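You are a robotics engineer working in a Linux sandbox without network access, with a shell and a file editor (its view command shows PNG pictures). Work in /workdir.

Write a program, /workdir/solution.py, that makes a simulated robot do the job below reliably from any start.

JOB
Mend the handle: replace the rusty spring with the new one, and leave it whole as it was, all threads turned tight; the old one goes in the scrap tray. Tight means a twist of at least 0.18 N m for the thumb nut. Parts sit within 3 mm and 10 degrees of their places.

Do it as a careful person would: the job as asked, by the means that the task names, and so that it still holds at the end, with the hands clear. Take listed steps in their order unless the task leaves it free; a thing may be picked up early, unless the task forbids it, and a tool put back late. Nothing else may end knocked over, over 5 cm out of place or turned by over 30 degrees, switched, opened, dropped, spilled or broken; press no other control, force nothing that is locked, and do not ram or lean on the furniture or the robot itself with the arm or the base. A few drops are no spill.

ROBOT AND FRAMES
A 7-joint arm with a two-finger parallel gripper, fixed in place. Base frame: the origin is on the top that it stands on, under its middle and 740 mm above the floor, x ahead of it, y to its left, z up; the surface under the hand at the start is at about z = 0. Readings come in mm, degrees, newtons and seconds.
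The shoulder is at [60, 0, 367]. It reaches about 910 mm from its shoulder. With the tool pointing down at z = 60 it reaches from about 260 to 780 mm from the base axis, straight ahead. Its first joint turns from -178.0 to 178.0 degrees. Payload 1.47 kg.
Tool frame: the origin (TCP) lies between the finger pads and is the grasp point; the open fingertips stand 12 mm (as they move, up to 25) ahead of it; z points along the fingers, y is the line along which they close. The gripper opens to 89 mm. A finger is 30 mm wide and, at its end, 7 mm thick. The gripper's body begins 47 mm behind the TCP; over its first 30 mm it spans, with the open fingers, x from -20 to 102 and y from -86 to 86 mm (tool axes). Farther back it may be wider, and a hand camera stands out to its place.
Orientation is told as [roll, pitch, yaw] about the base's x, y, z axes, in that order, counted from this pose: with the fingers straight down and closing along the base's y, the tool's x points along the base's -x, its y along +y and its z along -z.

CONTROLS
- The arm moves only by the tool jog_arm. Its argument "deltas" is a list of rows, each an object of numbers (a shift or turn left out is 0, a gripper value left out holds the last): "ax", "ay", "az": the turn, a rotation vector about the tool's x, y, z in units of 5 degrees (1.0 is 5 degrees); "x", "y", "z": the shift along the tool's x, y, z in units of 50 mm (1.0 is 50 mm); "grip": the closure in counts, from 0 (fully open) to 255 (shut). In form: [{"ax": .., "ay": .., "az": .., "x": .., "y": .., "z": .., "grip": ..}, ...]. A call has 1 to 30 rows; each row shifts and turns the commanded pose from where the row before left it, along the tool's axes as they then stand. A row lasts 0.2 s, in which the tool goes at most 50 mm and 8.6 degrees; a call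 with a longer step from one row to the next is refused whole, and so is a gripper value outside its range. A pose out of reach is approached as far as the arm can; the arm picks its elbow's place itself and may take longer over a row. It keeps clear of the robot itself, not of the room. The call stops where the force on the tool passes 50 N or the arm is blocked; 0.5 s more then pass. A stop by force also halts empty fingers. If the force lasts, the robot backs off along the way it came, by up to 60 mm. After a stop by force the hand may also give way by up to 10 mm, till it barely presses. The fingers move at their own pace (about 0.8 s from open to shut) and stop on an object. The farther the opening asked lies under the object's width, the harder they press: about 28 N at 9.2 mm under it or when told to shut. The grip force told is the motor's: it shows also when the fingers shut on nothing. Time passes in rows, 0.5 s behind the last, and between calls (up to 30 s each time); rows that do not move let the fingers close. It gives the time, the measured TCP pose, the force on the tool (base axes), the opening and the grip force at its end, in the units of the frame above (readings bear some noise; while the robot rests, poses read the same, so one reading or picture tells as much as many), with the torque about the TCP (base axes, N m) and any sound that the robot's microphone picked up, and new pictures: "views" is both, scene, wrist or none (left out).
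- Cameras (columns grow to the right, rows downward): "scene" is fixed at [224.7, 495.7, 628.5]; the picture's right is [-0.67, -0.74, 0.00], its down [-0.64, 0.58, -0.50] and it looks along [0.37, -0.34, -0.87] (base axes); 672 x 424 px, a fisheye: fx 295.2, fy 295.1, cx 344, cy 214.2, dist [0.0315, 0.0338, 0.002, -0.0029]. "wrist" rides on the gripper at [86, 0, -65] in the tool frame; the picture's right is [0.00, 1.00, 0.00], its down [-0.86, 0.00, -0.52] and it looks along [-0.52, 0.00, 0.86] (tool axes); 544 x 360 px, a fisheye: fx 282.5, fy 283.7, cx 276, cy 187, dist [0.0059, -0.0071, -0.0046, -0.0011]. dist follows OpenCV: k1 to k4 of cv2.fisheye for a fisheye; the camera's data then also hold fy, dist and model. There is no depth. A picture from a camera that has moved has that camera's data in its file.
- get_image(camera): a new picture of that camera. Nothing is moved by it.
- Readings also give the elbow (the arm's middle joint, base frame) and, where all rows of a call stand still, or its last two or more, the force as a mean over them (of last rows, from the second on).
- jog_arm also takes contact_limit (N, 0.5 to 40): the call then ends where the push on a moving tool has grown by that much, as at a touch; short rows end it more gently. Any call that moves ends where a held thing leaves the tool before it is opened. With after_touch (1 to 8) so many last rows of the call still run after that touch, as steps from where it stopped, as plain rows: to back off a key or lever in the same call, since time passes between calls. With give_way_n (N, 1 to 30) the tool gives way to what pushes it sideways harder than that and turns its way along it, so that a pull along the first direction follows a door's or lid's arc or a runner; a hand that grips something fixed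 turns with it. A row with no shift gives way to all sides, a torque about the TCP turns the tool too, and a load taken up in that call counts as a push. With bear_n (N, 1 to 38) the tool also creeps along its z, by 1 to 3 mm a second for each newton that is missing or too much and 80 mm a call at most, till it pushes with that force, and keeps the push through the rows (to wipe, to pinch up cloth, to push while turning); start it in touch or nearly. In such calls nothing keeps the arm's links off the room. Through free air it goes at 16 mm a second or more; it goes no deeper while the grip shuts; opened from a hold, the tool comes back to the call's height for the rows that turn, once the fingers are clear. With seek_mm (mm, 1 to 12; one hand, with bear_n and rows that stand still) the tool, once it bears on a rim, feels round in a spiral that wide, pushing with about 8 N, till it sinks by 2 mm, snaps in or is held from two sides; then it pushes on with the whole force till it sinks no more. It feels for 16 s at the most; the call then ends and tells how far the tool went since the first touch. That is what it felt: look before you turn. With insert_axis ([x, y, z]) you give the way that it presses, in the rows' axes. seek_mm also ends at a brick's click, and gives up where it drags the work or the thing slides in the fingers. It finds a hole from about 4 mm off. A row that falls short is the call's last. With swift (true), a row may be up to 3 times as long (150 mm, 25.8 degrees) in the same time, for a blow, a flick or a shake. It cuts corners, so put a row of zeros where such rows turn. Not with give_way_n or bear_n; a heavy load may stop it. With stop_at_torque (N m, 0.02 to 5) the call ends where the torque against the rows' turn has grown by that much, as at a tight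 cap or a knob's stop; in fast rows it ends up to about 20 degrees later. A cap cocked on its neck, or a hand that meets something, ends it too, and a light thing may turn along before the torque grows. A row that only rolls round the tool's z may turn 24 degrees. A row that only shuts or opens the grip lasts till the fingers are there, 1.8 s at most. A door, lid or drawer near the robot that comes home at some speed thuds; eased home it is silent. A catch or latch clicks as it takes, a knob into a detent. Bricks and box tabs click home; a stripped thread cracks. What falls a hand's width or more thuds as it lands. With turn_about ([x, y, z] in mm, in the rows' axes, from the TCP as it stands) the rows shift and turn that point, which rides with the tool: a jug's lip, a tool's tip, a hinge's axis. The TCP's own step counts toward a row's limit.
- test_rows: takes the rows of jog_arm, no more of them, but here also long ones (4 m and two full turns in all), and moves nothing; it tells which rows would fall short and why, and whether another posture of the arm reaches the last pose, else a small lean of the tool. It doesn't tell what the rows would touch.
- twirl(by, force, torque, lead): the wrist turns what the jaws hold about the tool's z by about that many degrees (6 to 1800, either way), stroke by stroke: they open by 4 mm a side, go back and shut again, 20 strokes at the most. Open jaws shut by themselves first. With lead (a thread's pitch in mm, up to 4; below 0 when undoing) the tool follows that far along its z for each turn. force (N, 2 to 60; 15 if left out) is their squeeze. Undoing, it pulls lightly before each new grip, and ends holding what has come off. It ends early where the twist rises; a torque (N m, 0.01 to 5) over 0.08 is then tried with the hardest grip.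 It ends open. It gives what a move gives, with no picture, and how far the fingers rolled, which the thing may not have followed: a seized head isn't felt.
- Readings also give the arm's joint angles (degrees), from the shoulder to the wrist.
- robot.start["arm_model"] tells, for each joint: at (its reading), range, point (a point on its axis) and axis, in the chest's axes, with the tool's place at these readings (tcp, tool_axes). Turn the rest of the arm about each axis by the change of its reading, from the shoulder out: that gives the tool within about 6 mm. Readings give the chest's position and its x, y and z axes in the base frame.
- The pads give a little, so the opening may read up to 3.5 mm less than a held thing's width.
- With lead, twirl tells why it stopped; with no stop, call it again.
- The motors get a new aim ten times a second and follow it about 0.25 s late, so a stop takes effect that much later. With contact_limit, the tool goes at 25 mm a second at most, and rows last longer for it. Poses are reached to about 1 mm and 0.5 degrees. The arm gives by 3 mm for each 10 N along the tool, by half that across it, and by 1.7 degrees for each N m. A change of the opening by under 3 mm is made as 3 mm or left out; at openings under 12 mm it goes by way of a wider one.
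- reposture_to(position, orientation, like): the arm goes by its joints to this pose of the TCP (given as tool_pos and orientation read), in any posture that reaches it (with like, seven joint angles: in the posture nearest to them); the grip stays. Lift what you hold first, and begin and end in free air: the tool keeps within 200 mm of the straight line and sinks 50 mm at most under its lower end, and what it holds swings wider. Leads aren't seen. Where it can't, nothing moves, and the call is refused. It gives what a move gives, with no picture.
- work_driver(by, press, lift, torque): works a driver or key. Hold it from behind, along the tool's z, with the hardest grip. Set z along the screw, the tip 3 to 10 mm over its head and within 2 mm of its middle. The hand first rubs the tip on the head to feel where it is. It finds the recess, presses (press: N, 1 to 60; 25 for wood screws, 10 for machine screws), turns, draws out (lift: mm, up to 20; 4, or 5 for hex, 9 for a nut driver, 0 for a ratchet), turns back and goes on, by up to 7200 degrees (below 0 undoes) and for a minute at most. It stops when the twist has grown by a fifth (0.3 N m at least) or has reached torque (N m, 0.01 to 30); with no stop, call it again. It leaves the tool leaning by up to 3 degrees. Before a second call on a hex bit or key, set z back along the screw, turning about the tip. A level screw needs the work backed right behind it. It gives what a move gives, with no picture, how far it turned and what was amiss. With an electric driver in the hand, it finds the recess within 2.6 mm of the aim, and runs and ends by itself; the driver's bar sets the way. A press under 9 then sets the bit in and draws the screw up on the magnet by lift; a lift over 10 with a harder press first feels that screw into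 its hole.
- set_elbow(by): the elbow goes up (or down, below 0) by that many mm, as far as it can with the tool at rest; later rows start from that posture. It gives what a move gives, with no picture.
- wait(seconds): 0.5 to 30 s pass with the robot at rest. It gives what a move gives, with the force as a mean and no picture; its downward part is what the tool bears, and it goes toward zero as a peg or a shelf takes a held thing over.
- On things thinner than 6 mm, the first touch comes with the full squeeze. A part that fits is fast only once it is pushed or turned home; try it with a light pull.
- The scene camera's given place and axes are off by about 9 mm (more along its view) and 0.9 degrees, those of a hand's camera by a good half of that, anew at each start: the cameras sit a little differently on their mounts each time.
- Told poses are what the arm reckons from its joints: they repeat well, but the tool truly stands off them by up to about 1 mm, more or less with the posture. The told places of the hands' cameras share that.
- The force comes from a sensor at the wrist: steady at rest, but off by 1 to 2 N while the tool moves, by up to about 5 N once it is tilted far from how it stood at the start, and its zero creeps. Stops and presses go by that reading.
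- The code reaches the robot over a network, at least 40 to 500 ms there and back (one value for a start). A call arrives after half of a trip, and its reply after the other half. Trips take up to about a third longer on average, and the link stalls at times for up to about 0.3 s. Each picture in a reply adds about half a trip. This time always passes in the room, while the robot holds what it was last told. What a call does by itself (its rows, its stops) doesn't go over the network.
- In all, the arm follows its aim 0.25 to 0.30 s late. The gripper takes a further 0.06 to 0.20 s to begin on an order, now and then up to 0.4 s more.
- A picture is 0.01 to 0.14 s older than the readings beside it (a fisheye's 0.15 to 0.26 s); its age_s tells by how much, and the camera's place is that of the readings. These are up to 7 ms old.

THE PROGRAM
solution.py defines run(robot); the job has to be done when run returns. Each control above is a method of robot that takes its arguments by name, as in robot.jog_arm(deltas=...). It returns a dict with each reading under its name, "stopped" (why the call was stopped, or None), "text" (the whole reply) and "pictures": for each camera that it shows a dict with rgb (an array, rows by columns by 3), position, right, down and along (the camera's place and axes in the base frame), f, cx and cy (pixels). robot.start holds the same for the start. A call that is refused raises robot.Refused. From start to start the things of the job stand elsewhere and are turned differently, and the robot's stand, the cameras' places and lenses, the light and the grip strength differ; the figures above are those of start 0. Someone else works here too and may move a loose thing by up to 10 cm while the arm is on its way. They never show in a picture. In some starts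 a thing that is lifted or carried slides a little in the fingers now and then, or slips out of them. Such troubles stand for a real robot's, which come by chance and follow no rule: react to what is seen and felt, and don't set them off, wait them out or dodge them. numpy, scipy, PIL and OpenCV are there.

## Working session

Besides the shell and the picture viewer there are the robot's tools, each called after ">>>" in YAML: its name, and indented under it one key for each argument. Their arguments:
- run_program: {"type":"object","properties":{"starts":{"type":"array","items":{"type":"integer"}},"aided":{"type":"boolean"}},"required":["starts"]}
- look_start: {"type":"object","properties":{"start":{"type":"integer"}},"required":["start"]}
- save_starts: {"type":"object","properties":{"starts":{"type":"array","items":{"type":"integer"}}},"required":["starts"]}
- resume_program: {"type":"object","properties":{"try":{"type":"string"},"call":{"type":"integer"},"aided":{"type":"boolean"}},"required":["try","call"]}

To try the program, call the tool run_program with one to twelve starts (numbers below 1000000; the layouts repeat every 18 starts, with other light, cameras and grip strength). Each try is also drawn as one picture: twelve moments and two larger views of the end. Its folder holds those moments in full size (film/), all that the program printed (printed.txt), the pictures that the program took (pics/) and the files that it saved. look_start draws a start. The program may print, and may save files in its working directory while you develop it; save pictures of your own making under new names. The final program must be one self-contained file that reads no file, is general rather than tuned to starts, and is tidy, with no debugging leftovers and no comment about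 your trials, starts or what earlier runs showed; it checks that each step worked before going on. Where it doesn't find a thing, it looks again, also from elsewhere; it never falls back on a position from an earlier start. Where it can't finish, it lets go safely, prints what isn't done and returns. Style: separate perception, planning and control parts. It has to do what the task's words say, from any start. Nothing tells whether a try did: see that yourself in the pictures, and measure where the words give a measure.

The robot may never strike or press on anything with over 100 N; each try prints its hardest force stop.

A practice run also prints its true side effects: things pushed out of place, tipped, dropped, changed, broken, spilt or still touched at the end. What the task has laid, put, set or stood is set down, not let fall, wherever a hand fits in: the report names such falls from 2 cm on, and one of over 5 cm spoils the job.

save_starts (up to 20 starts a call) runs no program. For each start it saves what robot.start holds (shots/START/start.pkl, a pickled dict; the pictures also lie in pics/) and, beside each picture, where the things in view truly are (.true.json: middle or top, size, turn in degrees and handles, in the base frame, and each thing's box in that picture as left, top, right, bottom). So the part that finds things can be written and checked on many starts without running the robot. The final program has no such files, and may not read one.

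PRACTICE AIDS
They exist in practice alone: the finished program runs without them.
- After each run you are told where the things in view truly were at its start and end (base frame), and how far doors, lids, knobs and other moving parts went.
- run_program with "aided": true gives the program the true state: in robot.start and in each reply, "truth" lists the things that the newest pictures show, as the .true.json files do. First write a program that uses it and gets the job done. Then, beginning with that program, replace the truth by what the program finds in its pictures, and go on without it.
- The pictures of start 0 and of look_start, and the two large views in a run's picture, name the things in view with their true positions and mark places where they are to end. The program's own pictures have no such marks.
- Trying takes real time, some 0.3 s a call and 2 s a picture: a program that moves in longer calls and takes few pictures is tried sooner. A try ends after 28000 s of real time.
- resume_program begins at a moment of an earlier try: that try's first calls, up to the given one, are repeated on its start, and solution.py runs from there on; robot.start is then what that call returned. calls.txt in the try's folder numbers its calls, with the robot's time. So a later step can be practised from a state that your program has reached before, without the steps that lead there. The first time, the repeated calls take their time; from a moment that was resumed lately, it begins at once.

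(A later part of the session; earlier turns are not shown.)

```bash
cd /workdir; cat src/d_control.py; cat dev/rec.py dev/build.py dev/ed.py
```

```text
# ========================================================================================= control


class Trouble(Exception):
    """A step went wrong in a way that another try may mend."""


class Dropped(Trouble):
    """The held part has left the fingers."""


class Cramped(Trouble):
    """The arm's posture kept it from reaching a pose."""


class Arm:
    """Moves the hand to poses in the base frame by way of the robot's relative rows."""

    def __init__(self, robot):
        self.robot = robot
        self._adopt(robot.start)

    @property
    def hand(self):
        return hand_frame(self.reply)

    @property
    def aim(self):
        return Frame(self.aim_pos, turned(*self.aim_angles))

    @property
    def gap(self):
        return self.reply['finger_gap']

    def _adopt(self, reply):
        """After the robot has moved by itself, go on from the pose that it reports."""
        self.reply = reply
        self.aim_pos, self.aim_angles = self.hand.pos, self.hand.angles
        unwound = easy_yaw(self.aim_pos) - reply['joint angles'][6]
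        self.aim_angles[0] = unwound + wrap(self.aim_angles[0] - unwound)

    def _call(self, control, **arguments):
        self.reply = control(**arguments)
        if self.reply['stopped']:
            self._adopt(self.reply)
            if 'left the tool' in self.reply['stopped']:
                raise Dropped('the part slipped out of the fingers')
        return self.reply['stopped']

    def _rows(self, pos, angles, step):
        count = max(1, int(np.ceil(max(np.linalg.norm(pos - self.aim_pos) / step, np.abs(angles - self.aim_angles).sum() / 8))))
        tools = [turned(*a) @ TOOL_FROM_HAND for a in np.linspace(self.aim_angles, angles, count + 1)]
        rows = []
        for before, after in zip(tools, tools[1:]):
            shift = (pos - self.aim_pos) @ before / count / 50
            turn = np.degrees(Rotation.from_matrix(before.T @ after).as_rotvec()) / 5
            rows.append(dict(zip(('x', 'y', 'z', 'ax', 'ay', 'az'), map(float, (*shift, *turn)))))
        return rows

    def move(self, goal, step=35.0, touch=None):
        """Go straight to goal, `step` mm a row. With touch (N), stop at a contact and return True."""
        angles = goal.angles
        about = self.aim_angles[0] if abs(wrap(angles[0] - self.aim_angles[0])) < 6 else easy_yaw(goal.pos)
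        angles[0] = about + wrap(angles[0] - about)
        rows, guard = self._rows(goal.pos, angles, step), dict(contact_limit=touch) if touch else {}
        for first in range(0, len(rows), 30):
            stopped = self._call(self.robot.jog_arm, deltas=rows[first:first + 30], **guard)
            if stopped and touch:
                return True
            if stopped:
                raise Trouble(f'the arm was stopped: {stopped}')
        off, askew = self.hand.pos - goal.pos, wrap(self.hand.angles - angles)
        if np.linalg.norm(off) > 6 or np.abs(askew).max() > 4:
            self._adopt(self.reply)
            raise Cramped('the arm did not reach its pose')
        self.aim_pos, self.aim_angles = goal.pos + 0.6 * off, angles + 0.6 * askew
        return False

    def settle(self, goal):
        """Go to goal and work off what the joints leave of the way."""
        for _ in range(3):
            self.move(goal)
            if apart(self.hand.pos, goal.pos) < 0.45 and np.abs(wrap(self.hand.angles - goal.angles)).max() < 0.4:
                break

    def feel_down(self, goal, early=0.0):
        """Go gently to goal, expecting a touch no more than `early` mm before it. Returns how far short it ended."""
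        def short():
            return float((self.hand.pos - goal.pos) @ goal.rot[:, 2])

        if short() > early + 8:
            self.move(backed_off(goal, early + 6), step=5, touch=6)
        for limit in (3, 5):
            if not self.move(goal, step=2, touch=limit) or short() < early + 1:
                break
        return short()

    def rise(self, distance, step=8.0):
        self.move(backed_off(self.aim, distance), step)

    def relax(self):
        """Get high above the table, by whichever way is open, and into an easy posture."""
        azimuth = float(bearing(self.hand.pos - SHOULDER))
        free = Frame(SHOULDER + 400 * compass(azimuth), turned(azimuth + 180)).at_height(380)
        for _ in range(3):
            for waypoint in (self.aim.at_height(free.pos[2]), Frame(free.pos, self.aim.rot)):
                with contextlib.suppress(Cramped):
                    self.move(waypoint, 25, touch=20)
            if self.hand.pos[2] > 330:
                self._adopt(self.robot.reposture_to(position=free.pos.tolist(), orientation=[0, 0, float(free.yaw)],
                                                    like=[azimuth, 0, 0, 110, 0, 70, 0]))
                return

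    def grip(self, gap):
        counts = int(np.clip(round((88.9 - gap) / 0.349), 0, 255))
        self._call(self.robot.jog_arm, deltas=[dict(grip=counts), {}, {}])

    def seek(self, width):
        """Bear down and feel round for the hole."""
        self._call(self.robot.jog_arm, deltas=[{}] * 10, bear_n=6, seek_mm=width)
        self._adopt(self.reply)

    def twirl(self, **arguments):
        """Returns how far the fingers rolled and why they stopped."""
        stopped = self._call(self.robot.twirl, **arguments)
        self._adopt(self.reply)
        return abs(self.reply.get('fingers rolled') or 0.0), stopped or ''

    def picture(self):
        self._call(self.robot.jog_arm, deltas=[{}], views='wrist')
        return self.reply




# ---- development recorder (not part of the final program)
import pickle as _pk, traceback as _tb, time as _tm, sys as _sys
_LOG=[]; _F=None
def _w(*a):
    global _F
    if _F is None: _F=open('trace.txt','w')
    print(*a,file=_F,flush=True)
class _Rec:
    def __init__(s,r): s.r=r; s.start=r.start; s.Refused=r.Refused; s.n=0; s.keep('start',{},r.start)
    def keep(s,name,k,r):
        c={x:y for x,y in r.items() if x!='pictures'}; c['pictures']={}
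        for cam,p in (r.get('pictures') or {}).items():
            if cam=='wrist': c['pictures'][cam]={**p,'rgb':cv2.imencode('.png',p['rgb'])[1]}
        _LOG.append((name,k,c))
        f=_sys._getframe(2); st=[]
        while f: 
            if f.f_code.co_name not in('_call','f','<module>','run','_run0','attempt','looks_from','picture') and f.f_globals is globals(): st.append(f.f_code.co_name)
            f=f.f_back
        ex=[l for l in r.get('text','').split('\n') if l.startswith(('stopped','fingers rolled','sound','out of')) or 'heard' in l or 'reach' in l]
        kk={a:b for a,b in k.items() if a!='deltas'}
        _w(len(_LOG)-1,'/'.join(st[::-1]),'t%.0f'%r['time_s'],r['tool_pos'],r['orientation'],'F',r['contact_force'],'g',r['finger_gap'],'j',[round(x) for x in r['joint angles']],kk or '',' | '.join(ex)[:200])
    def __getattr__(s,name):
        def f(**k):
            try: r=getattr(s.r,name)(**k)
            except s.Refused as e: _w('REFUSED',name,e); raise
            s.keep(name,k,r); return r
        return f
def _spy(name,fmt):
    g=globals()[name]
    def f(*a,**k):
        t=_tm.time(); r=g(*a,**k); m=fmt(a,r)
        if m: _w('   #',name,m,'%.1fs'%(_tm.time()-t))
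        return r
    globals()[name]=f
def _p(F): return None if F is None else (np.round(F.pos,1).tolist(),np.round(F.angles,1).tolist())
_spy('fit_pose',lambda a,r: None if len(a)>5 and a[5]==6 or a[0] is NUT and tuple(a[3][:3])==(1.5,1.5,0) else f'{a[0].name} n{len(a[1])} {_p(r.pose)} d{np.round(r.pose.pos-a[2].pos,1).tolist()} s{r.score:.2f}')
_spy('calibrate_mount',lambda a,r: f'{np.round(r[0],2).tolist()} {len(r[1])}')
_spy('adjust_mount',lambda a,r: f'{np.round(r[0],2).tolist()} {len(r[1])}/{len(a[1])}' if len(a[0])>7 else None)
_spy('measure_handle',lambda a,r: str(_p(r)))
_spy('spot_handle',lambda a,r: str(_p(r)))
_spy('plan_grasp',lambda a,r: str(r and (_p(r.hand),r.gap)))
_spy('plan_set_down',lambda a,r: str(_p(r)))
_run0=run
def run(robot):
    try: _run0(_Rec(robot))
    except Exception: _w(_tb.format_exc()); print(_tb.format_exc()[-700:])
    finally: _pk.dump(_LOG,open('log.pkl','wb'))
import sys,glob,os
d=os.path.dirname(os.path.abspath(__file__))+'/..'
s=''.join(open(f).read() for f in sorted(glob.glob(d+'/src/*.py')))
open(d+'/dev/sol.py','w').write(s)
if len(sys.argv)>1:
    open(d+'/solution.py','w').write(s+(''.join(open(d+'/dev/'+f).read() for f in sys.argv[1:] if f!='final')))
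A,B,C,D,E=[f'/workdir/src/{x}.py' for x in('a_model','b_perception','c_planning','d_control','e_job')]
def sub(f,a,b,n=1):
    s=open(f).read(); assert s.count(a)==n,(f,a,s.count(a)); open(f,'w').write(s.replace(a,b))
def between(f,a,b,new):
    s=open(f).read(); assert s.count(a)==1,(f,a,s.count(a)); i=s.index(a); j=s.index(b,i+1) if b else len(s); open(f,'w').write(s[:i]+new+s[j:])
```

```bash
cd /workdir; cat src/e_job.py
```

```text
# ============================================================================================= job

TIGHT = 0.3
FOUND = 0.5


class Mender:
    """Takes the handle apart, swaps the springs and builds it up again."""

    def __init__(self, robot):
        self.arm = Arm(robot)
        self.mount = np.zeros(6)
        self.site = None
        self.item, self.held, self.width = None, None, 0.0
        self.bad_spots = []

    # ------------------------------------------------------------------ looking and getting about

    def look(self):
        return View(self.arm.picture(), self.mount)

    def travel(self, goal):
        waypoints, shape = [goal], hand_shape(self.arm.gap)
        if self.item:
            load = self.held(self.item.part.corners)
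            shape = np.vstack([shape, np.c_[load, np.zeros(len(load))]])
        if self.site:
            waypoints = route(self.site, self.arm.aim, goal, shape)
        for waypoint in waypoints:
            self.arm.move(waypoint, 25 if self.item else 35)

    def looks_from(self, poses):
        views = []
        for pose in poses:
            self.travel(pose)
            views.append(self.look())
        return views

    def sightings_of_handle(self):
        if self.arm.reply.get('pictures'):
            yield spot_handle(View(self.arm.reply, self.mount))
        for pose in search_poses(self.arm.hand):
            self.arm.move(self.arm.aim.at_height(max(340, self.arm.aim.pos[2])))
            yield spot_handle(self.looks_from([pose])[0])

    def survey(self):
        """Find the handle, calibrate the camera on it and the table around it, and map that table."""
        for rough in filter(None, self.sightings_of_handle()):
            self.arm.move(self.arm.aim.at_height(max(330, self.arm.aim.pos[2])))
            poses = list(survey_poses(rough))
            self.arm.move(poses[0].at_height(330))
            views = self.looks_from(poses)
            self.mount, grain = calibrate_mount(views, rough.pos)
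            handle = measure_handle(views, next(filter(None, map(spot_handle, views)), rough))
            if handle is None or len(grain) < 60:
                continue
            close = self.looks_from(handle_poses(handle, easy_yaw(handle.pos), (120, 0, -120), 140))
            nuts = match_nuts(views + close, handle)
            self.mount, _ = adjust_mount(views + close, np.vstack([grain, nuts, nuts]), self.mount, 0.7)
            handle = measure_handle(close, handle) or handle
            self.site = Site(handle, map_table(views, handle))
            for item in (self.site.tray, self.site.new_spring):
                item.pose = next((fit.pose for fit in self.candidates(item, views)), None)
            return
        raise Trouble('the handle was not found')

    def candidates(self, item, views):
        """Where the views may show an item, the likeliest first."""
        site, part = self.site, item.part

        def allowed(points):
            free = site.before_leaflet(points) > 0
            for other in site.others(item):
                if other.part.colour == part.colour and other is not site.tray:
                    free &= np.linalg.norm(points - other.pose.pos, axis=-1) > 20
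            return free

        supports = site.supports()[:1 if item is site.tray else None]
        spread = (6, 6, 0, 0, 0, 7) if item is site.tray else (3, 3, 2.5, 0, 0, 0 if part.round else 7)
        fits = [fit_pose(part, views, guess, spread, site.blockers(), 7)
                for guess in part_guesses(part, views, supports, site.blockers(), allowed)]
        return sorted((fit for fit in fits if fit.score > 0.3), key=lambda fit: -fit.score)

    def inspect(self, item, guess):
        """Look at a spot from three sides, and note the item's pose if it is there."""
        views = self.looks_from(close_poses(self.site, guess.pos))
        fit = fit_any_pose(item.part, views, guess, self.site.blockers())
        if fit.score > FOUND:
            item.pose = resting_pose(item.part, fit.pose, guess)
        return fit.score > FOUND

    def search(self, item):
        """Look all round the handle for an item whose place isn't known."""
        site, item.pose = self.site, None
        self.arm.grip(89)
        for shift in (0, -170, 170):
            views = self.looks_from(survey_poses(site.handle @ Frame([shift, -abs(shift) / 3, 0])))
            site.tray.pose = next((fit.pose for fit in self.candidates(site.tray, views)), site.tray.pose)
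            if item is site.tray and item.pose is not None:
                return
            for candidate in self.candidates(item, views)[:3]:
                if self.inspect(item, candidate.pose):
                    return
        raise Trouble(f'the {item.part.name} was not found')

    def locate(self, item):
        """Make sure of an item's pose: look where it was last, then everywhere."""
        if item.pose is None or not self.inspect(item, item.pose):
            self.search(item)

    def fit_in_seat(self, item, doubt):
        """Look at the handle from three sides, and fit the item near its seat."""
        self.arm.grip(70)
        views = self.looks_from(handle_poses(self.site.handle, self.site.work_yaw(), (-45, 45, 0), TRAVEL_HEIGHTS[0]))
        blockers = self.site.fixture if item.part is NEW_SPRING else ()
        return fit_pose(item.part, views, item.seat, (doubt, doubt, 1.5, 0, 0, 0 if item.part.round else 3), blockers)

    def confirm_seated(self, item):
        fit = self.fit_in_seat(item, 1.5)
        item.pose = fit.pose
        seated = fit.score > 0.35 and item.at(item.seat, 3) and abs(wrap(fit.pose.yaw - item.seat.yaw)) < 9
        item.pose = item.seat if seated else None
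        if not seated:
            raise Trouble(f'the {item.part.name} is not seen in its place')

    # ------------------------------------------------------------------------- taking and putting

    def clasp(self, item, width):
        """Shut the fingers on an item and note how it lies in them."""
        self.arm.grip(width - 12)
        if not -5 < self.arm.gap - width < 3:
            item.pose = None
            raise Trouble(f'the fingers missed the {item.part.name}')
        self.hold(item, width)

    def hold(self, item, width):
        self.item, self.held, self.width = item, self.arm.hand.inverse() @ item.pose, width
        item.pose = None

    def release(self, spare=12):
        item, self.item = self.item, None
        item.pose = self.arm.hand @ self.held
        self.arm.grip(self.width + spare)
        self.arm.rise(HOVER)

    def fingers_empty(self):
        return self.arm.gap < self.width - 7

    def check_grip(self):
        if self.fingers_empty():
            raise Dropped(f'the {self.item.part.name} is no longer in the fingers')

    def check_hold(self):
        """See that the part still lies in the fingers as it was taken, and measure just how."""
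        part, view = self.item.part, self.look()
        self.check_grip()
        expected = view.hand @ self.held
        fit = fit_pose(part, [view], expected, (2.5, 2.5, 0, 0, 0, 0 if part.round else 3))
        slid = abs(view.hand.local(fit.pose.pos)[0] - self.held.pos[0])
        if fit.score < 0.4 or slid > (1.8 if part is NUT else 3):
            raise Trouble(f'the {part.name} has slid in the fingers')
        self.held = view.hand.inverse() @ fit.pose

    def find_grasp(self, item):
        """Plan a grasp, first putting aside a loose neighbour if that leaves no room for one."""
        grasp = plan_grasp(self.site, item)
        other = None if grasp else item_in_the_way(self.site, item)
        if other:
            self.pick_up(other)
            self.park()
            grasp = plan_grasp(self.site, item)
        if grasp is None:
            item.pose = None
            raise Trouble(f'there is no room to grip the {item.part.name}')
        return grasp

    def hover_over(self, item):
        """Bring the open hand over a loose item. Returns the grasp, corrected by a close look."""
        part = item.part
        for _ in range(4):
            if item.pose is None:
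                self.search(item)
            grasp = self.find_grasp(item)
            self.arm.grip(grasp.gap)
            self.travel(backed_off(grasp.hand))
            spread = (2.5, 2.5, 0, 0, 0, 0 if part.round else 4)
            fit = fit_pose(part, [self.look()], item.pose, spread, self.site.blockers())
            if fit.score > 0.9 * FOUND:
                hand, item.pose = fit.pose @ item.pose.inverse() @ grasp.hand, fit.pose
                return grasp._replace(hand=hand)
            item.pose = None
        raise Trouble(f'the {part.name} was not seen from close by')

    def pinch_height(self, hand, width):
        """Feel for what a thin plate lies on, and stand so that the fingertips just reach it when they shut.

        Returns how far above its expected height that support was met.
        """
        def lengthening():
            return finger_length(width) - finger_length(self.arm.gap)

        short = self.arm.feel_down(backed_off(hand, -lengthening() - 3), early=5)
        above = float((self.arm.hand.pos - hand.pos) @ hand.rot[:, 2]) + lengthening()
        self.arm.move(backed_off(hand, above - 0.4 if short > 0.7 else -1), step=2)
        return above

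    def pick_up(self, item):
        """Take a loose item from wherever it lies."""
        arm, part = self.arm, item.part
        hand, width, _ = self.hover_over(item)
        arm.settle(backed_off(hand, HOVER - 10))
        short = arm.feel_down(hand) if part.round else self.pinch_height(hand, width)
        if short > 3:
            item.pose = None
            raise Trouble(f'the fingers met something beside the {part.name}')
        shift = way_out(self.site, item)
        self.clasp(item, width)
        if shift.any():
            arm.move(arm.aim.shifted(shift + 3 * UP), step=4, touch=8)
        arm.rise(HOVER)

    def take_from_seat(self, item):
        """Lift the bridge plate, the tongue or a spring off the handle."""
        arm, part, hand = self.arm, item.part, hand_for_seat(self.site, item)
        arm.grip(part.width + 11)
        self.travel(hand.at_height(TRAVEL_HEIGHTS[0]))
        arm.settle(hand.at_height(TRAVEL_HEIGHTS[0] - 8))
        if part is BRIDGE:
            short = self.pinch_height(hand, part.width)
        else:
            short = arm.feel_down(backed_off(hand, -1 if part is TONGUE else 0))
        if short > 3:
            item.pose = None
            raise Trouble(f'the fingers met something above the {part.name}')
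        self.clasp(item, part.width)
        if arm.move(arm.aim.at_height(TRAVEL_HEIGHTS[0]), step=5, touch=15):
            self.release()
            item.pose = None
            raise Trouble(f'the {part.name} stuck on its way up')

    def set_down(self, hand):
        """Lower the held part until it stands, and let go. False if something is in the way."""
        self.travel(backed_off(hand))
        if self.arm.feel_down(backed_off(hand, -7), early=11) > (16 if hand.tilt < 5 else 22):
            self.arm.rise(HOVER)
            return False
        self.check_grip()
        self.release()
        return True

    def park(self):
        """Set the held part down on a free spot of the table."""
        item, part = self.item, self.item.part
        for _ in range(4):
            spots = free_spots(self.site, part, self.bad_spots)
            hand = plan_set_down(self.site, part, self.held, self.width, spots, 0)
            if hand is None:
                break
            if self.set_down(hand):
                item.pose = item.pose.at_height(part.rest(item.pose.rot))
                return
            self.bad_spots.append(hand.pos)
        raise Trouble(f'no free spot was found for the {part.name}')

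    def fetch(self, item):
        """Take a located item in the usual grip, by way of free spots if it lies badly for that."""
        for _ in range(6):
            known_way_up = item.stands_on_table() or not item.part.hub
            self.pick_up(item)
            hand = seated_hand(self.site, item.part, item.seat, self.held)
            if known_way_up and held_squarely(item.part, self.held) and strain(hand) < 5:
                return
            self.park()
            self.locate(item)
        raise Trouble(f'the {item.part.name} could not be taken squarely')

    def lower_into(self, seat):
        """Thread the held part over the spindle or the studs until it lies at seat.

        A round part is touched down spot by spot, as a steady push would shove it up in the
        fingers; a plate is borne down and moved round till it sinks.
        """
        arm, part = self.arm, self.item.part
        pin_top = max(b.frame.pos[2] + b.half[2] for b in self.site.fixture if part.hull(seat.local(b.frame.pos)) < 0)
        stroke = pin_top - (seat.pos[2] - part.stand)
        self.travel(seated_hand(self.site, part, seat, self.held).at_height(TRAVEL_HEIGHTS[0]))
        self.check_hold()
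        if part.round:
            tries = [(Frame(offset), None) for offset in probing_offsets(1.0 if part is NUT else 2.0)]
        else:
            tries = [(Frame(rot=turned(twist)), width) for twist, width in ((0, 4), (1, 6), (-1, 6), (0, 9))]
        for change, width in tries:
            hand = seated_hand(self.site, part, seat, self.held) @ change
            arm.settle(backed_off(hand, stroke + 5))
            short = arm.feel_down(backed_off(hand, -3), early=5) - 3
            for _ in range(2):
                if width and short > 2.5:
                    arm.seek(width)
                    short = arm.feel_down(arm.hand.at_height(hand.pos[2] - 3), early=stroke + 4) - 3
            self.check_grip()
            if -2.5 < short <= 2.5:
                return
            arm.move(arm.aim.at_height(hand.pos[2] + stroke + 5), step=5, touch=15)
            if short < 0:
                break
        raise Trouble(f'the {part.name} did not go into its place')

    # ------------------------------------------------------------------------------------ threads

    def turn_nut(self, **arguments):
        """One call of twirl. Returns how far the fingers rolled and why they stopped."""
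        rolled, stopped = self.arm.twirl(**arguments)
        if self.arm.gap < NUT.width - 7:
            raise Trouble('the thumb nut is not on its stud')
        self.arm.move(self.arm.hand.levelled())
        return rolled, stopped

    def unscrew(self, nut):
        arm = self.arm
        hand, nut.pose = seated_hand(self.site, NUT, nut.pose, usual_grip(NUT).inverse()), None
        arm.grip(NUT.width + 16)
        self.travel(hand.at_height(TRAVEL_HEIGHTS[0]))
        arm.settle(hand.at_height(TRAVEL_HEIGHTS[0] - 4))
        if arm.feel_down(hand) > 3:
            raise Trouble('the fingers met something beside the thumb nut')
        for _ in range(6):
            if 'come off' in self.turn_nut(by=-1800, lead=-THREAD_PITCH, force=25)[1]:
                nut.pose = arm.hand @ usual_grip(NUT).inverse()
                self.clasp(nut, NUT.width)
                arm.move(arm.aim.at_height(TRAVEL_HEIGHTS[0]), step=5)
                return
        raise Trouble('the thumb nut did not come off')

    def screw_down(self, nut):
        """Turn the nut that the hand has just set on its stud until it is tight."""
        self.item, total = None, 0.0
        for _ in range(6):
            rolled, stopped = self.turn_nut(by=1800, lead=THREAD_PITCH, force=15, torque=TIGHT)
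            total += rolled
            if 'torque asked' in stopped:
                break
        self.arm.move(self.arm.aim.at_height(TRAVEL_HEIGHTS[0]), step=8)
        if 'torque asked' not in stopped or total < 0.7 * 360 * THREAD_LENGTH / THREAD_PITCH:
            raise Trouble('the thumb nut did not run down its thread')
        self.confirm_seated(nut)

    # -------------------------------------------------------------------------------------- steps

    def on_stud(self, nut):
        lift = nut.pose.pos[2] - nut.seat.pos[2]
        return apart(nut.pose.pos, nut.seat.pos) < 3 and -3 < lift < THREAD_LENGTH + 3 and nut.pose.tilt < 12

    def take(self, item):
        """Get an item into the hand from the handle, or from wherever it has fallen."""
        if item.part is NUT and self.on_stud(item):
            self.unscrew(item)
        elif item.at(item.seat):
            self.take_from_seat(item)
        else:
            self.pick_up(item)

    def take_off(self, item):
        if item.pose is None:
            self.search(item)
        if not item.stands_on_table():
            self.take(item)
            self.park()

    def scrap(self, item):
        site = self.site
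        for thing in (site.tray, item):
            if thing.pose is None:
                self.search(thing)
        if site.in_tray(item.pose):
            return
        self.take(item)
        for _ in range(3):
            spots = [(site.tray.pose.pos, 0)]
            hand = plan_set_down(site, item.part, self.held, self.width, spots, TRAY_FLOOR, site.tray)
            if hand is None:
                break
            self.travel(hand.at_height(TRAVEL_HEIGHTS[0]))
            seen = next((fit.pose for fit in self.candidates(site.tray, [self.look()])), None)
            if seen is None:
                break
            moved, site.tray.pose = apart(seen.pos, site.tray.pose.pos), seen
            if moved < 8 and self.set_down(hand):
                self.locate(item)
                if site.in_tray(item.pose):
                    return
                break
        site.tray.pose = None
        raise Trouble('the rusty spring did not get into the scrap tray')

    def centre_spring(self, spring):
        """Push the seated spring to the middle by two grips across each other, between the studs."""
        arm, width = self.arm, spring.part.width
        for turn in (45, -45):
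            hand = hand_for_seat(self.site, spring) @ Frame(UP, turned(turn))
            arm.grip(width + 12)
            self.travel(hand.at_height(TRAVEL_HEIGHTS[0]))
            arm.settle(hand.at_height(TRAVEL_HEIGHTS[0] - 20))
            if arm.feel_down(hand) < 3:
                arm.settle(hand)
                self.clasp(spring, width)
                self.release()
            arm.move(arm.aim.at_height(TRAVEL_HEIGHTS[0]), step=8)

    def fit_spring(self, spring):
        self.locate(spring)
        if not spring.at(spring.seat, 8):
            self.fetch(spring)
            self.lower_into(spring.seat)
            self.release()
        for allowed in (1.5, 2.3, 2.3):
            fit = self.fit_in_seat(spring, 2.5)
            spring.pose = fit.pose
            if fit.score < 0.35 or not spring.at(spring.seat, 8):
                break
            if apart(spring.pose.pos, spring.seat.pos) < allowed:
                return
            self.centre_spring(spring)
        spring.pose = None
        raise Trouble('the new spring does not stand in the middle of its seat')

    def fit_plate(self, item):
        self.locate(item)
        if not item.at(item.seat):
            self.fetch(item)
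            self.lower_into(item.seat)
            self.release(10)
        self.confirm_seated(item)

    def fit_nut(self, nut):
        self.locate(nut)
        if self.on_stud(nut):
            self.unscrew(nut)
            self.park()
            self.locate(nut)
        self.fetch(nut)
        self.lower_into(nut.seat.shifted(THREAD_LENGTH * UP))
        self.screw_down(nut)

    def recover(self, trouble):
        """After a failed step: have the hand empty and above the work."""
        arm = self.arm
        if self.item and (isinstance(trouble, Dropped) or self.fingers_empty()):
            self.item = None
        if not self.item and (arm.reply['grasp_force'] > 1 or arm.gap < 30):
            arm.grip(max(arm.gap + 8, 34))
        if arm.hand.pos[2] < TRAVEL_HEIGHTS[0] - 2:
            with contextlib.suppress(Cramped):
                arm.move(backed_off(arm.aim, min(HOVER, TRAVEL_HEIGHTS[0] - arm.hand.pos[2])), step=5, touch=20)
                arm.move(arm.aim.at_height(TRAVEL_HEIGHTS[0]), step=5, touch=20)
        if isinstance(trouble, Cramped):
            arm.relax()
        if self.item:
            self.park()

    def attempt(self, step, item, tries=8):
        trouble = None
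        for _ in range(tries):
            try:
                if trouble:
                    self.recover(trouble)
                step(item)
                return
            except Trouble as new:
                print(f'{item.part.name}: {new}')
                trouble = new
        raise trouble

    def steps(self):
        site = self.site
        stack = (*site.nuts, site.bridge, site.tongue)
        return ([(f'take off the {item.part.name}', self.take_off, item) for item in stack]
                + [('put the rusty spring in the scrap tray', self.scrap, site.old_spring),
                   ('fit the new spring', self.fit_spring, site.new_spring)]
                + [(f'refit the {item.part.name}', self.fit_plate, item) for item in (site.tongue, site.bridge)]
                + [('screw the thumb nut tight', self.fit_nut, nut) for nut in site.nuts])

    def withdraw(self):
        self.arm.move(self.arm.aim.at_height(max(TRAVEL_HEIGHTS[2], self.arm.aim.pos[2])))


def run(robot):
    mender, left = Mender(robot), ['find the handle', 'mend it']
    try:
        mender.survey()
        steps = mender.steps()
        left = [name for name, _, _ in steps]
        for name, step, item in steps:
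            mender.attempt(step, item)
            left.remove(name)
        mender.withdraw()
        print('The handle is mended.')
    except (Trouble, robot.Refused) as trouble:
        print(f'Stopped because {trouble}. Not done: {"; ".join(left)}.')
        try:
            mender.recover(trouble)
            mender.withdraw()
        except (Trouble, robot.Refused) as further:
            print(f'The hand could not be cleared: {further}.')
```

```bash
cd /workdir; python3 dev/build.py rec.py; cat dev/ev.py dev/tr.py dev/dv.py; ls runs | tail -30; df -h /workdir | tail -1
```

```text
import sys,re
f=sys.argv[1]; lo=int(sys.argv[2]) if len(sys.argv)>2 else 0; hi=int(sys.argv[3]) if len(sys.argv)>3 else 10**6; full=len(sys.argv)>4
n=0
for l in open(f'/workdir/runs/{f}/trace.txt'):
    l=l.rstrip().replace(', ',',').replace('fit_pose ','').replace("'",'').replace('stopped in row','@').replace('the force on the tool changed','touch').replace('contact_limit','cl')
    m=re.match(r'(\d+) ',l)
    if m: n=int(m.group(1))
    if not lo<=n<=hi: continue
    if not full:
        if m and not re.search('twirl|seek|clasp|recover|out of reach|left the|sound|heard|passed|block',l): continue
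        s=re.search(r' s(-?\d\.\d\d) ',l)
        if s and ' n7 ' in l and float(s.group(1))<.4: continue
    l=re.sub(r' F \[.*?\]','',l) if not full else l; l=re.sub(r'\{by.*?\}','',l); l=re.sub(r'^(\d+) \S*?(\w+/\w+/\w+) ',r'\1 \2 ',l); l=re.sub(r' \d+\.\ds$','',l)
    print(l[:215])
import sys,pickle,numpy as np
f=sys.argv[1]; names=sys.argv[2].split(','); lo=int(sys.argv[3]) if len(sys.argv)>3 else 0; hi=int(sys.argv[4]) if len(sys.argv)>4 else 10**6
L=pickle.load(open(f'/workdir/runs/{f}/log.pkl','rb')); last={}
for i,(n,k,r) in enumerate(L):
    if not lo<=i<=hi or not r.get('pictures'): continue
    o=[]
    for t in r.get('truth') or []:
        if any(x in t['name'] for x in names) and 'centre' in t: o.append((t['name'][:6],[round(x,1) for x in t['centre']],[round(x) for x in t['size']],round(t['yaw'])))
    if o!=last: print(i,str(o).replace("'",''))
    last=o
from sol import *
import pickle,time,os
from mont import mont
np.set_printoptions(precision=1,suppress=True,linewidth=200)
def draw(im,v,part,pose,sc=1,col=(0,255,255)):
    for z,c in ((1,col),(-1,(255,0,255))):
        for p in v.project(pose(part.rim+z*UP*part.height/2)): cv2.circle(im,tuple((((p+.5)*sc-.5)*8).astype(int).tolist()),6,c,-1,cv2.LINE_AA,3)
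def crop(rep,v,part,pose,size=260,txt=''):
    c=v.project(pose.pos); r=max(22,int(1.5*(part.radius+4)*v.focal[0]/np.linalg.norm(v.camera.pos-pose.pos))); sc=size/2/r
    im=cv2.resize(rep['pictures']['wrist']['rgb'][:,:,::-1],None,fx=sc,fy=sc,interpolation=cv2.INTER_CUBIC); draw(im,v,part,pose,sc)
    im=cv2.getRectSubPix(im,(size,size),tuple(map(float,(c+.5)*sc))); cv2.putText(im,txt,(2,14),0,.45,(0,255,0),1); return im
def ld(s):
    L=pickle.load(open(f'../runs/011_start{s}/log.pkl','rb')); T={t['name']:t for l in L for t in l['truth']}; t=T['bridge plate']
    f=f'/tmp/m{s}.npy'
    if not os.path.exists(f): np.save(f,calibrate_mount([View(l,np.zeros(6)) for l in L[:8]],t['centre'])[0])
    return L,[View(l,np.load(f)) for l in L],Frame([*t['centre'][:2],0],turned(t['yaw'])),T

def rl(run):
    "log of a run with decoded pictures: list of (name, kwargs, reply)"
    L=pickle.load(open(f'/workdir/runs/{run}/log.pkl','rb'))
    for n,k,r in L:
        for p in r['pictures'].values(): p['rgb']=cv2.imdecode(p['rgb'],1)
    return L
def truth(r,name): return [t for t in r.get('truth') or [] if t['name']==name]
008_start2
009_start2
010_start2
011_start0
011_start13
011_start15
011_start17
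011_start3
011_start5
011_start6
013_start20
013_start23
014_start19
014_start22
014_start25
014_start26
014_start27
014_start28
014_start29
014_start30
015_start19
015_start20
015_start22
015_start23
015_start25
015_start26
015_start27
015_start28
015_start29
015_start30
/dev/vda        252G  2.3G   79G   3% /
```

>>> run_program:
  starts: [19,27]
  aided: true

```text
start 19: the program ran to its end; ended at 1203 s after 397 calls; force stops 0; side effects: none; picture: runs/016_start19/film.png
truly, at the start (base frame, mm): spring seat middle [340.0, -183.0, 65.0], turned 180.0 degrees; new spring middle [168.0, -247.0, 8.0], turned -31.0 degrees; latch tongue middle [340.0, -193.0, 87.0], turned 180.0 degrees; bridge plate middle [340.0, -183.0, 92.0], turned -180.0 degrees; thumb nut middle [376.0, -183.0, 102.0], turned -180.0 degrees; thumb nut middle [304.0, -183.0, 102.0], turned -180.0 degrees; rusty spring middle [340.0, -183.0, 77.0], turned 180.0 degrees; handle scrap top [545.0, -148.0, 4.0], turned -177.0 degrees; scrap tray middle [545.0, -148.0, 12.0], turned -177.0 degrees; handle leaflet middle [218.0, -428.0, 133.0], turned -170.0 degrees
truly, at the end (base frame, mm): spring seat middle [340.0, -183.0, 65.0], turned -180.0 degrees; new spring middle [339.0, -183.0, 77.0], turned 60.0 degrees; latch tongue middle [340.0, -193.0, 87.0], turned 179.0 degrees; bridge plate middle [340.0, -183.0, 92.0], turned 179.0 degrees; thumb nut middle [520.0, -22.0, 8.0], turned 10.0 degrees; thumb nut middle [440.0, -63.0, 8.0], turned -179.0 degrees; rusty spring middle [546.0, -147.0, 12.0], turned -180.0 degrees; handle scrap top [545.0, -148.0, 4.0], turned -177.0 degrees; scrap tray middle [545.0, -148.0, 12.0], turned -177.0 degrees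; handle leaflet middle [218.0, -428.0, 133.0], turned -170.0 degrees
bridge plate: the fingers missed the bridge plate
bridge plate: there is no room to grip the bridge plate
bridge plate: there is no room to grip the bridge plate
bridge plate: there is no room to grip the bridge plate
bridge plate: there is no room to grip the bridge plate
bridge plate: there is no room to grip the bridge plate
bridge plate: there is no room to grip the bridge plate
bridge plate: there is no room to grip the bridge plate
bridge plate: there is no room to grip the bridge plate
Stopped because there is no room to grip the bridge plate. Not done: refit the bridge plate; screw the thumb nut tight; screw the thumb nut tight.

start 27: the program ran to its end; ended at 1196 s after 287 calls; force stops 0; side effects: none; picture: runs/016_start27/film.png
truly, at the start (base frame, mm): spring seat middle [190.0, -283.0, 65.0], turned 180.0 degrees; new spring middle [28.0, -338.0, 8.0], turned -88.0 degrees; latch tongue middle [190.0, -293.0, 87.0], turned 180.0 degrees; bridge plate middle [190.0, -283.0, 92.0], turned -180.0 degrees; thumb nut middle [226.0, -283.0, 102.0], turned -180.0 degrees; thumb nut middle [154.0, -283.0, 102.0], turned -180.0 degrees; rusty spring middle [190.0, -283.0, 77.0], turned 180.0 degrees; handle scrap top [395.0, -248.0, 4.0], turned -177.0 degrees; scrap tray middle [395.0, -248.0, 12.0], turned -177.0 degrees
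truly, at the end (base frame, mm): latch tongue middle [190.0, -293.0, 87.0], turned 179.0 degrees; bridge plate middle [190.0, -283.0, 92.0], turned 180.0 degrees; thumb nut middle [226.0, -283.0, 101.0], turned 33.0 degrees; thumb nut middle [154.0, -283.0, 102.0], turned -142.0 degrees; rusty spring middle [397.0, -248.0, 12.0], turned -180.0 degrees; handle scrap top [395.0, -248.0, 4.0], turned -177.0 degrees; handle leaflet middle [189.0, -501.0, 133.0], turned -180.0 degrees; scrap tray middle [395.0, -248.0, 12.0], turned -177.0 degrees
The handle is mended.
```

```bash
cd /workdir; python3 dev/ev.py 016_start19 | tail -120 | head -90
```

```text
   # new spring n7 ([168.6,-247.6,6.9],[-179.8,0.0,0.0]) d[-1.6,-0.5,-1.1] s0.60
31 unscrew/turn_nut/twirl t138 [305.1,-183.0,123.3] [-0.5,0.0,-19.7] g 40.8 j [34,-11,-77,161,-29,24,-176]  fingers rolled: -881.0
33 unscrew/turn_nut/twirl t215 [304.6,-182.7,126.4] [-0.3,-0.7,-19.9] g 40.8 j [30,-12,-73,162,-29,23,-176]  fingers rolled: -900.0
35 unscrew/turn_nut/twirl t260 [303.1,-182.8,132.6] [0.0,-0.5,-19.7] g 26.8 j [30,-17,-75,161,-36,28,-172]  fingers rolled: -540.0 | stopped: it has come off its thread and is still held
37 unscrew/clasp/grip t263 [303.2,-182.8,132.4] [0.0,0.2,-19.7] g 26.8 j [32,-18,-77,160,-37,29,-171]
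   # plan_set_down ([440.0,-62.5,27.5],[-179.8,0.0,0.0])
53 unscrew/turn_nut/twirl t361 [376.3,-183.0,123.6] [0.4,-0.9,-59.9] g 40.8 j [-18,6,-11,152,3,22,-152]  fingers rolled: -841.0
55 unscrew/turn_nut/twirl t436 [376.6,-183.0,125.3] [-0.1,-0.5,-59.9] g 40.8 j [-24,5,-6,151,0,23,-150]  fingers rolled: -900.0
57 unscrew/turn_nut/twirl t514 [376.4,-182.9,126.9] [-0.1,-0.3,176.4] g 40.0 j [-16,5,-13,150,3,25,-28]  fingers rolled: -613.0 | stopped: it turns too hard,or the strokes slip,at about 0.57 N m
59 unscrew/turn_nut/twirl t565 [377.1,-183.0,133.2] [0.0,0.0,-48.0] g 26.4 j [-26,4,-4,151,1,26,-162]  fingers rolled: -371.0 | stopped: it has come off its thread and is still held
61 unscrew/clasp/grip t568 [377.1,-183.0,133.2] [0.0,0.0,-48.0] g 26.4 j [-26,4,-4,151,1,26,-162]
   # plan_set_down ([519.7,-22.2,27.6],[-179.8,0.0,0.0])
76 take_from_seat/clasp/grip t593 [340.2,-180.6,113.2] [0.0,0.0,-179.6] g 30.0 j [-4,4,-27,157,5,20,-37]
77 recover/grip t595 [340.3,-180.5,113.2] [0.2,0.0,-179.7] g 37.6 j [-4,4,-28,157,5,20,-36]
78 recover/move t598 [339.8,-183.0,149.0] [-0.2,-0.1,-179.8] g 37.6 j [-5,-5,-29,156,-5,28,-30] {cl: 20}
79 recover/move t598 [340.0,-183.3,150.2] [-0.2,-0.2,-179.8] g 37.6 j [-6,-5,-29,156,-5,28,-30] {cl: 20}
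   # scrap tray n7 ([546.4,-147.0,12.0],[-176.9,0.0,0.0]) d[-0.4,-0.8,0.0] s0.76
   # bridge plate n7 ([390.4,-155.4,6.0],[180.0,0.0,0.0]) d[-1.4,1.1,-4.0] s0.55
   # bridge plate n7 ([290.9,-156.1,5.7],[180.0,0.0,0.0]) d[8.6,0.7,-4.3] s0.46
   # bridge plate n7 ([390.7,-155.2,4.4],[-179.8,0.0,0.0]) d[-0.6,1.7,2.4] s0.57
   # bridge plate n7 ([290.6,-155.9,3.9],[-180.0,0.0,0.0]) d[2.7,1.4,1.9] s0.47
   # bridge plate n3 ([390.7,-155.6,3.6],[-179.4,0.8,4.8]) d[0.1,0.1,0.3] s0.56
107 take_from_seat/clasp/grip t650 [340.8,-192.8,106.4] [-0.2,-0.1,-179.8] g 56.0 j [-8,7,-25,155,9,19,-41]
   # plan_set_down ([440.0,27.5,21.4],[-179.8,-0.1,-0.2])
120 take_from_seat/clasp/grip t675 [340.0,-182.3,97.1] [0.4,0.1,-179.8] g 24.0 j [-8,8,-23,157,10,16,-40]
   # plan_set_down ([546.2,-146.7,32.2],[-179.8,0.1,0.0])
   # scrap tray n1 ([545.6,-147.5,12.0],[-177.0,0.0,0.0]) d[-1.3,-1.2,0.0] s0.86
   # scrap tray n1 ([488.9,-149.9,12.0],[-177.8,0.0,0.0]) d[2.0,-0.4,0.0] s0.42
   # scrap tray n1 ([388.9,-141.4,12.0],[-44.5,0.0,0.0]) d[-25.9,2.3,0.0] s0.24
   # scrap tray n1 ([438.7,-158.5,12.0],[-145.1,0.0,0.0]) d[23.7,0.2,0.0] s0.27
   # rusty spring n3 ([547.4,-146.4,12.4],[-179.7,-0.2,-0.6]) d[-0.0,0.0,-0.0] s0.59
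   # new spring n3 ([168.8,-246.8,7.8],[-178.9,1.3,-2.1]) d[0.1,0.0,-0.0] s0.76
   # plan_grasp (([168.8,-246.8,28.2],[119.9,0.0,0.0]),40)
   # new spring n1 ([168.8,-246.2,8.0],[-120.1,0.0,0.0]) d[-0.0,0.6,0.0] s0.03
   # scrap tray n7 ([545.9,-147.1,12.0],[-176.8,0.0,0.0]) d[17.0,2.2,0.0] s0.74
   # scrap tray n7 ([546.1,-147.2,12.0],[-176.7,0.0,0.0]) d[-18.8,-1.0,0.0] s0.74
   # new spring n7 ([141.4,-204.4,6.8],[-179.8,0.0,0.0]) d[-1.6,-0.6,-1.2] s0.57
   # new spring n3 ([141.5,-203.7,7.7],[-178.8,0.8,-3.0]) d[-0.0,-0.0,0.0] s0.76
   # plan_grasp (([141.7,-208.4,30.2],[92.1,-12.0,-0.0]),40)
   # new spring n1 ([141.9,-204.7,8.0],[-102.9,0.0,0.0]) d[0.4,-0.9,0.0] s0.82
172 pick_up/clasp/grip t777 [141.7,-208.8,30.5] [0.4,-11.8,92.0] g 22.8 j [-20,24,-36,160,63,22,-29]
   # plan_set_down ([343.8,-23.3,30.6],[-179.8,-11.8,0.0])
   # new spring n3 ([338.4,-23.7,7.1],[-16.5,-0.6,0.0]) d[-0.0,-0.1,-0.1] s0.72
   # plan_grasp (([338.4,-23.7,28.2],[-177.2,0.0,0.0]),40)
   # new spring n1 ([338.6,-23.4,8.0],[167.8,0.0,0.0]) d[0.3,0.4,0.0] s0.75
194 pick_up/clasp/grip t815 [338.8,-23.4,28.2] [-0.3,-0.2,-177.3] g 23.2 j [37,26,-25,155,82,11,-70]
   # new spring n1 ([339.7,-182.8,129.9],[165.5,0.1,0.3]) d[0.0,-0.1,0.0] s0.72
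   # new spring n3 ([339.8,-182.9,76.3],[-179.8,0.0,0.0]) d[-0.4,-0.1,-0.7] s0.62
   # latch tongue n3 ([440.7,37.2,2.9],[179.3,1.8,-0.1]) d[-0.1,-0.1,0.1] s0.51
   # plan_grasp (([440.6,27.2,21.7],[179.3,0.0,0.0]),72)
   # latch tongue n1 ([439.4,37.3,2.0],[179.9,0.0,0.0]) d[-1.3,0.2,0.0] s0.57
226 pick_up/clasp/grip t866 [440.0,27.0,22.4] [0.0,0.1,179.8] g 56.0 j [32,32,-19,141,49,13,-32]
   # latch tongue n1 ([339.6,-182.4,129.4],[-178.9,0.0,0.0]) d[-0.5,0.2,0.0] s0.44
   # latch tongue n3 ([341.1,-183.2,87.6],[179.8,0.0,0.0]) d[0.8,-0.5,0.6] s0.48
   # bridge plate n3 ([390.4,-155.5,5.5],[-179.9,-0.6,15.5]) d[0.1,0.3,0.3] s0.56
   # plan_grasp None
   # plan_grasp None
   # scrap tray n7 ([546.7,-146.8,12.0],[-176.6,0.0,0.0]) d[17.8,2.6,0.0] s0.75
   # scrap tray n7 ([546.8,-146.8,12.0],[-176.7,0.0,0.0]) d[-18.1,-0.5,0.0] s0.76
   # bridge plate n7 ([390.5,-155.2,5.3],[-179.9,0.0,0.0]) d[-1.3,1.2,-4.7] s0.55
   # bridge plate n7 ([291.5,-156.1,6.8],[179.8,0.0,0.0]) d[9.1,0.7,-3.2] s0.45
   # bridge plate n7 ([290.9,-155.8,4.2],[180.0,0.0,0.0]) d[3.0,1.5,2.2] s0.47
   # bridge plate n7 ([390.8,-154.9,3.3],[179.9,0.0,0.0]) d[-0.5,2.0,1.3] s0.58
   # bridge plate n3 ([390.7,-155.4,3.9],[-179.5,0.6,3.2]) d[0.1,-0.1,0.2] s0.55
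   # plan_grasp None
   # plan_grasp None
   # scrap tray n7 ([546.6,-146.9,12.0],[-176.9,0.0,0.0]) d[17.7,2.4,0.0] s0.75
   # scrap tray n7 ([546.7,-146.9,12.0],[-177.0,0.0,0.0]) d[-18.2,-0.6,0.0] s0.75
   # bridge plate n7 ([390.6,-155.3,5.5],[-179.7,0.0,0.0]) d[-1.3,1.1,-4.5] s0.54
   # bridge plate n7 ([291.3,-156.1,5.8],[-179.9,0.0,0.0]) d[8.9,0.7,-4.2] s0.45
   # bridge plate n7 ([290.9,-155.9,3.8],[-180.0,0.0,0.0]) d[3.0,1.4,1.8] s0.46
   # bridge plate n7 ([390.9,-154.9,3.2],[180.0,0.0,0.0]) d[-0.5,2.0,1.2] s0.58
   # bridge plate n3 ([390.8,-155.7,3.0],[-179.4,1.0,3.6]) d[0.1,-0.1,0.2] s0.55
   # plan_grasp None
   # plan_grasp None
   # scrap tray n7 ([546.5,-146.8,12.0],[-176.8,0.0,0.0]) d[17.6,2.6,0.0] s0.75
   # scrap tray n7 ([546.6,-146.7,12.0],[-176.7,0.0,0.0]) d[-18.2,-0.5,0.0] s0.75
   # bridge plate n7 ([390.8,-155.3,5.2],[-179.8,0.0,0.0]) d[-1.1,1.1,-4.8] s0.55
   # bridge plate n7 ([291.0,-155.9,5.5],[-179.8,0.0,0.0]) d[8.6,0.9,-4.5] s0.45
   # bridge plate n7 ([390.9,-155.2,3.7],[-179.8,0.0,0.0]) d[-0.4,1.7,1.7] s0.56
   # bridge plate n7 ([290.6,-155.7,3.3],[-179.9,0.0,0.0]) d[2.7,1.6,1.3] s0.47
   # bridge plate n3 ([390.6,-155.7,5.0],[-179.8,-0.3,14.8]) d[0.1,0.0,-0.4] s0.56
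   # plan_grasp None
   # plan_grasp None
   # scrap tray n7 ([546.5,-147.0,12.0],[-176.8,0.0,0.0]) d[17.6,2.4,0.0] s0.75
   # scrap tray n7 ([546.7,-147.0,12.0],[-176.9,0.0,0.0]) d[-18.2,-0.8,0.0] s0.75
   # bridge plate n7 ([390.7,-155.4,5.3],[-179.8,0.0,0.0]) d[-1.1,1.0,-4.7] s0.55
   # bridge plate n7 ([290.9,-156.1,5.9],[-179.8,0.0,0.0]) d[8.6,0.6,-4.1] s0.45
   # bridge plate n7 ([390.9,-155.3,3.8],[-179.7,0.0,0.0]) d[-0.4,1.6,1.8] s0.56
   # bridge plate n7 ([290.5,-155.9,3.4],[-179.9,0.0,0.0]) d[2.7,1.3,1.4] s0.47
```

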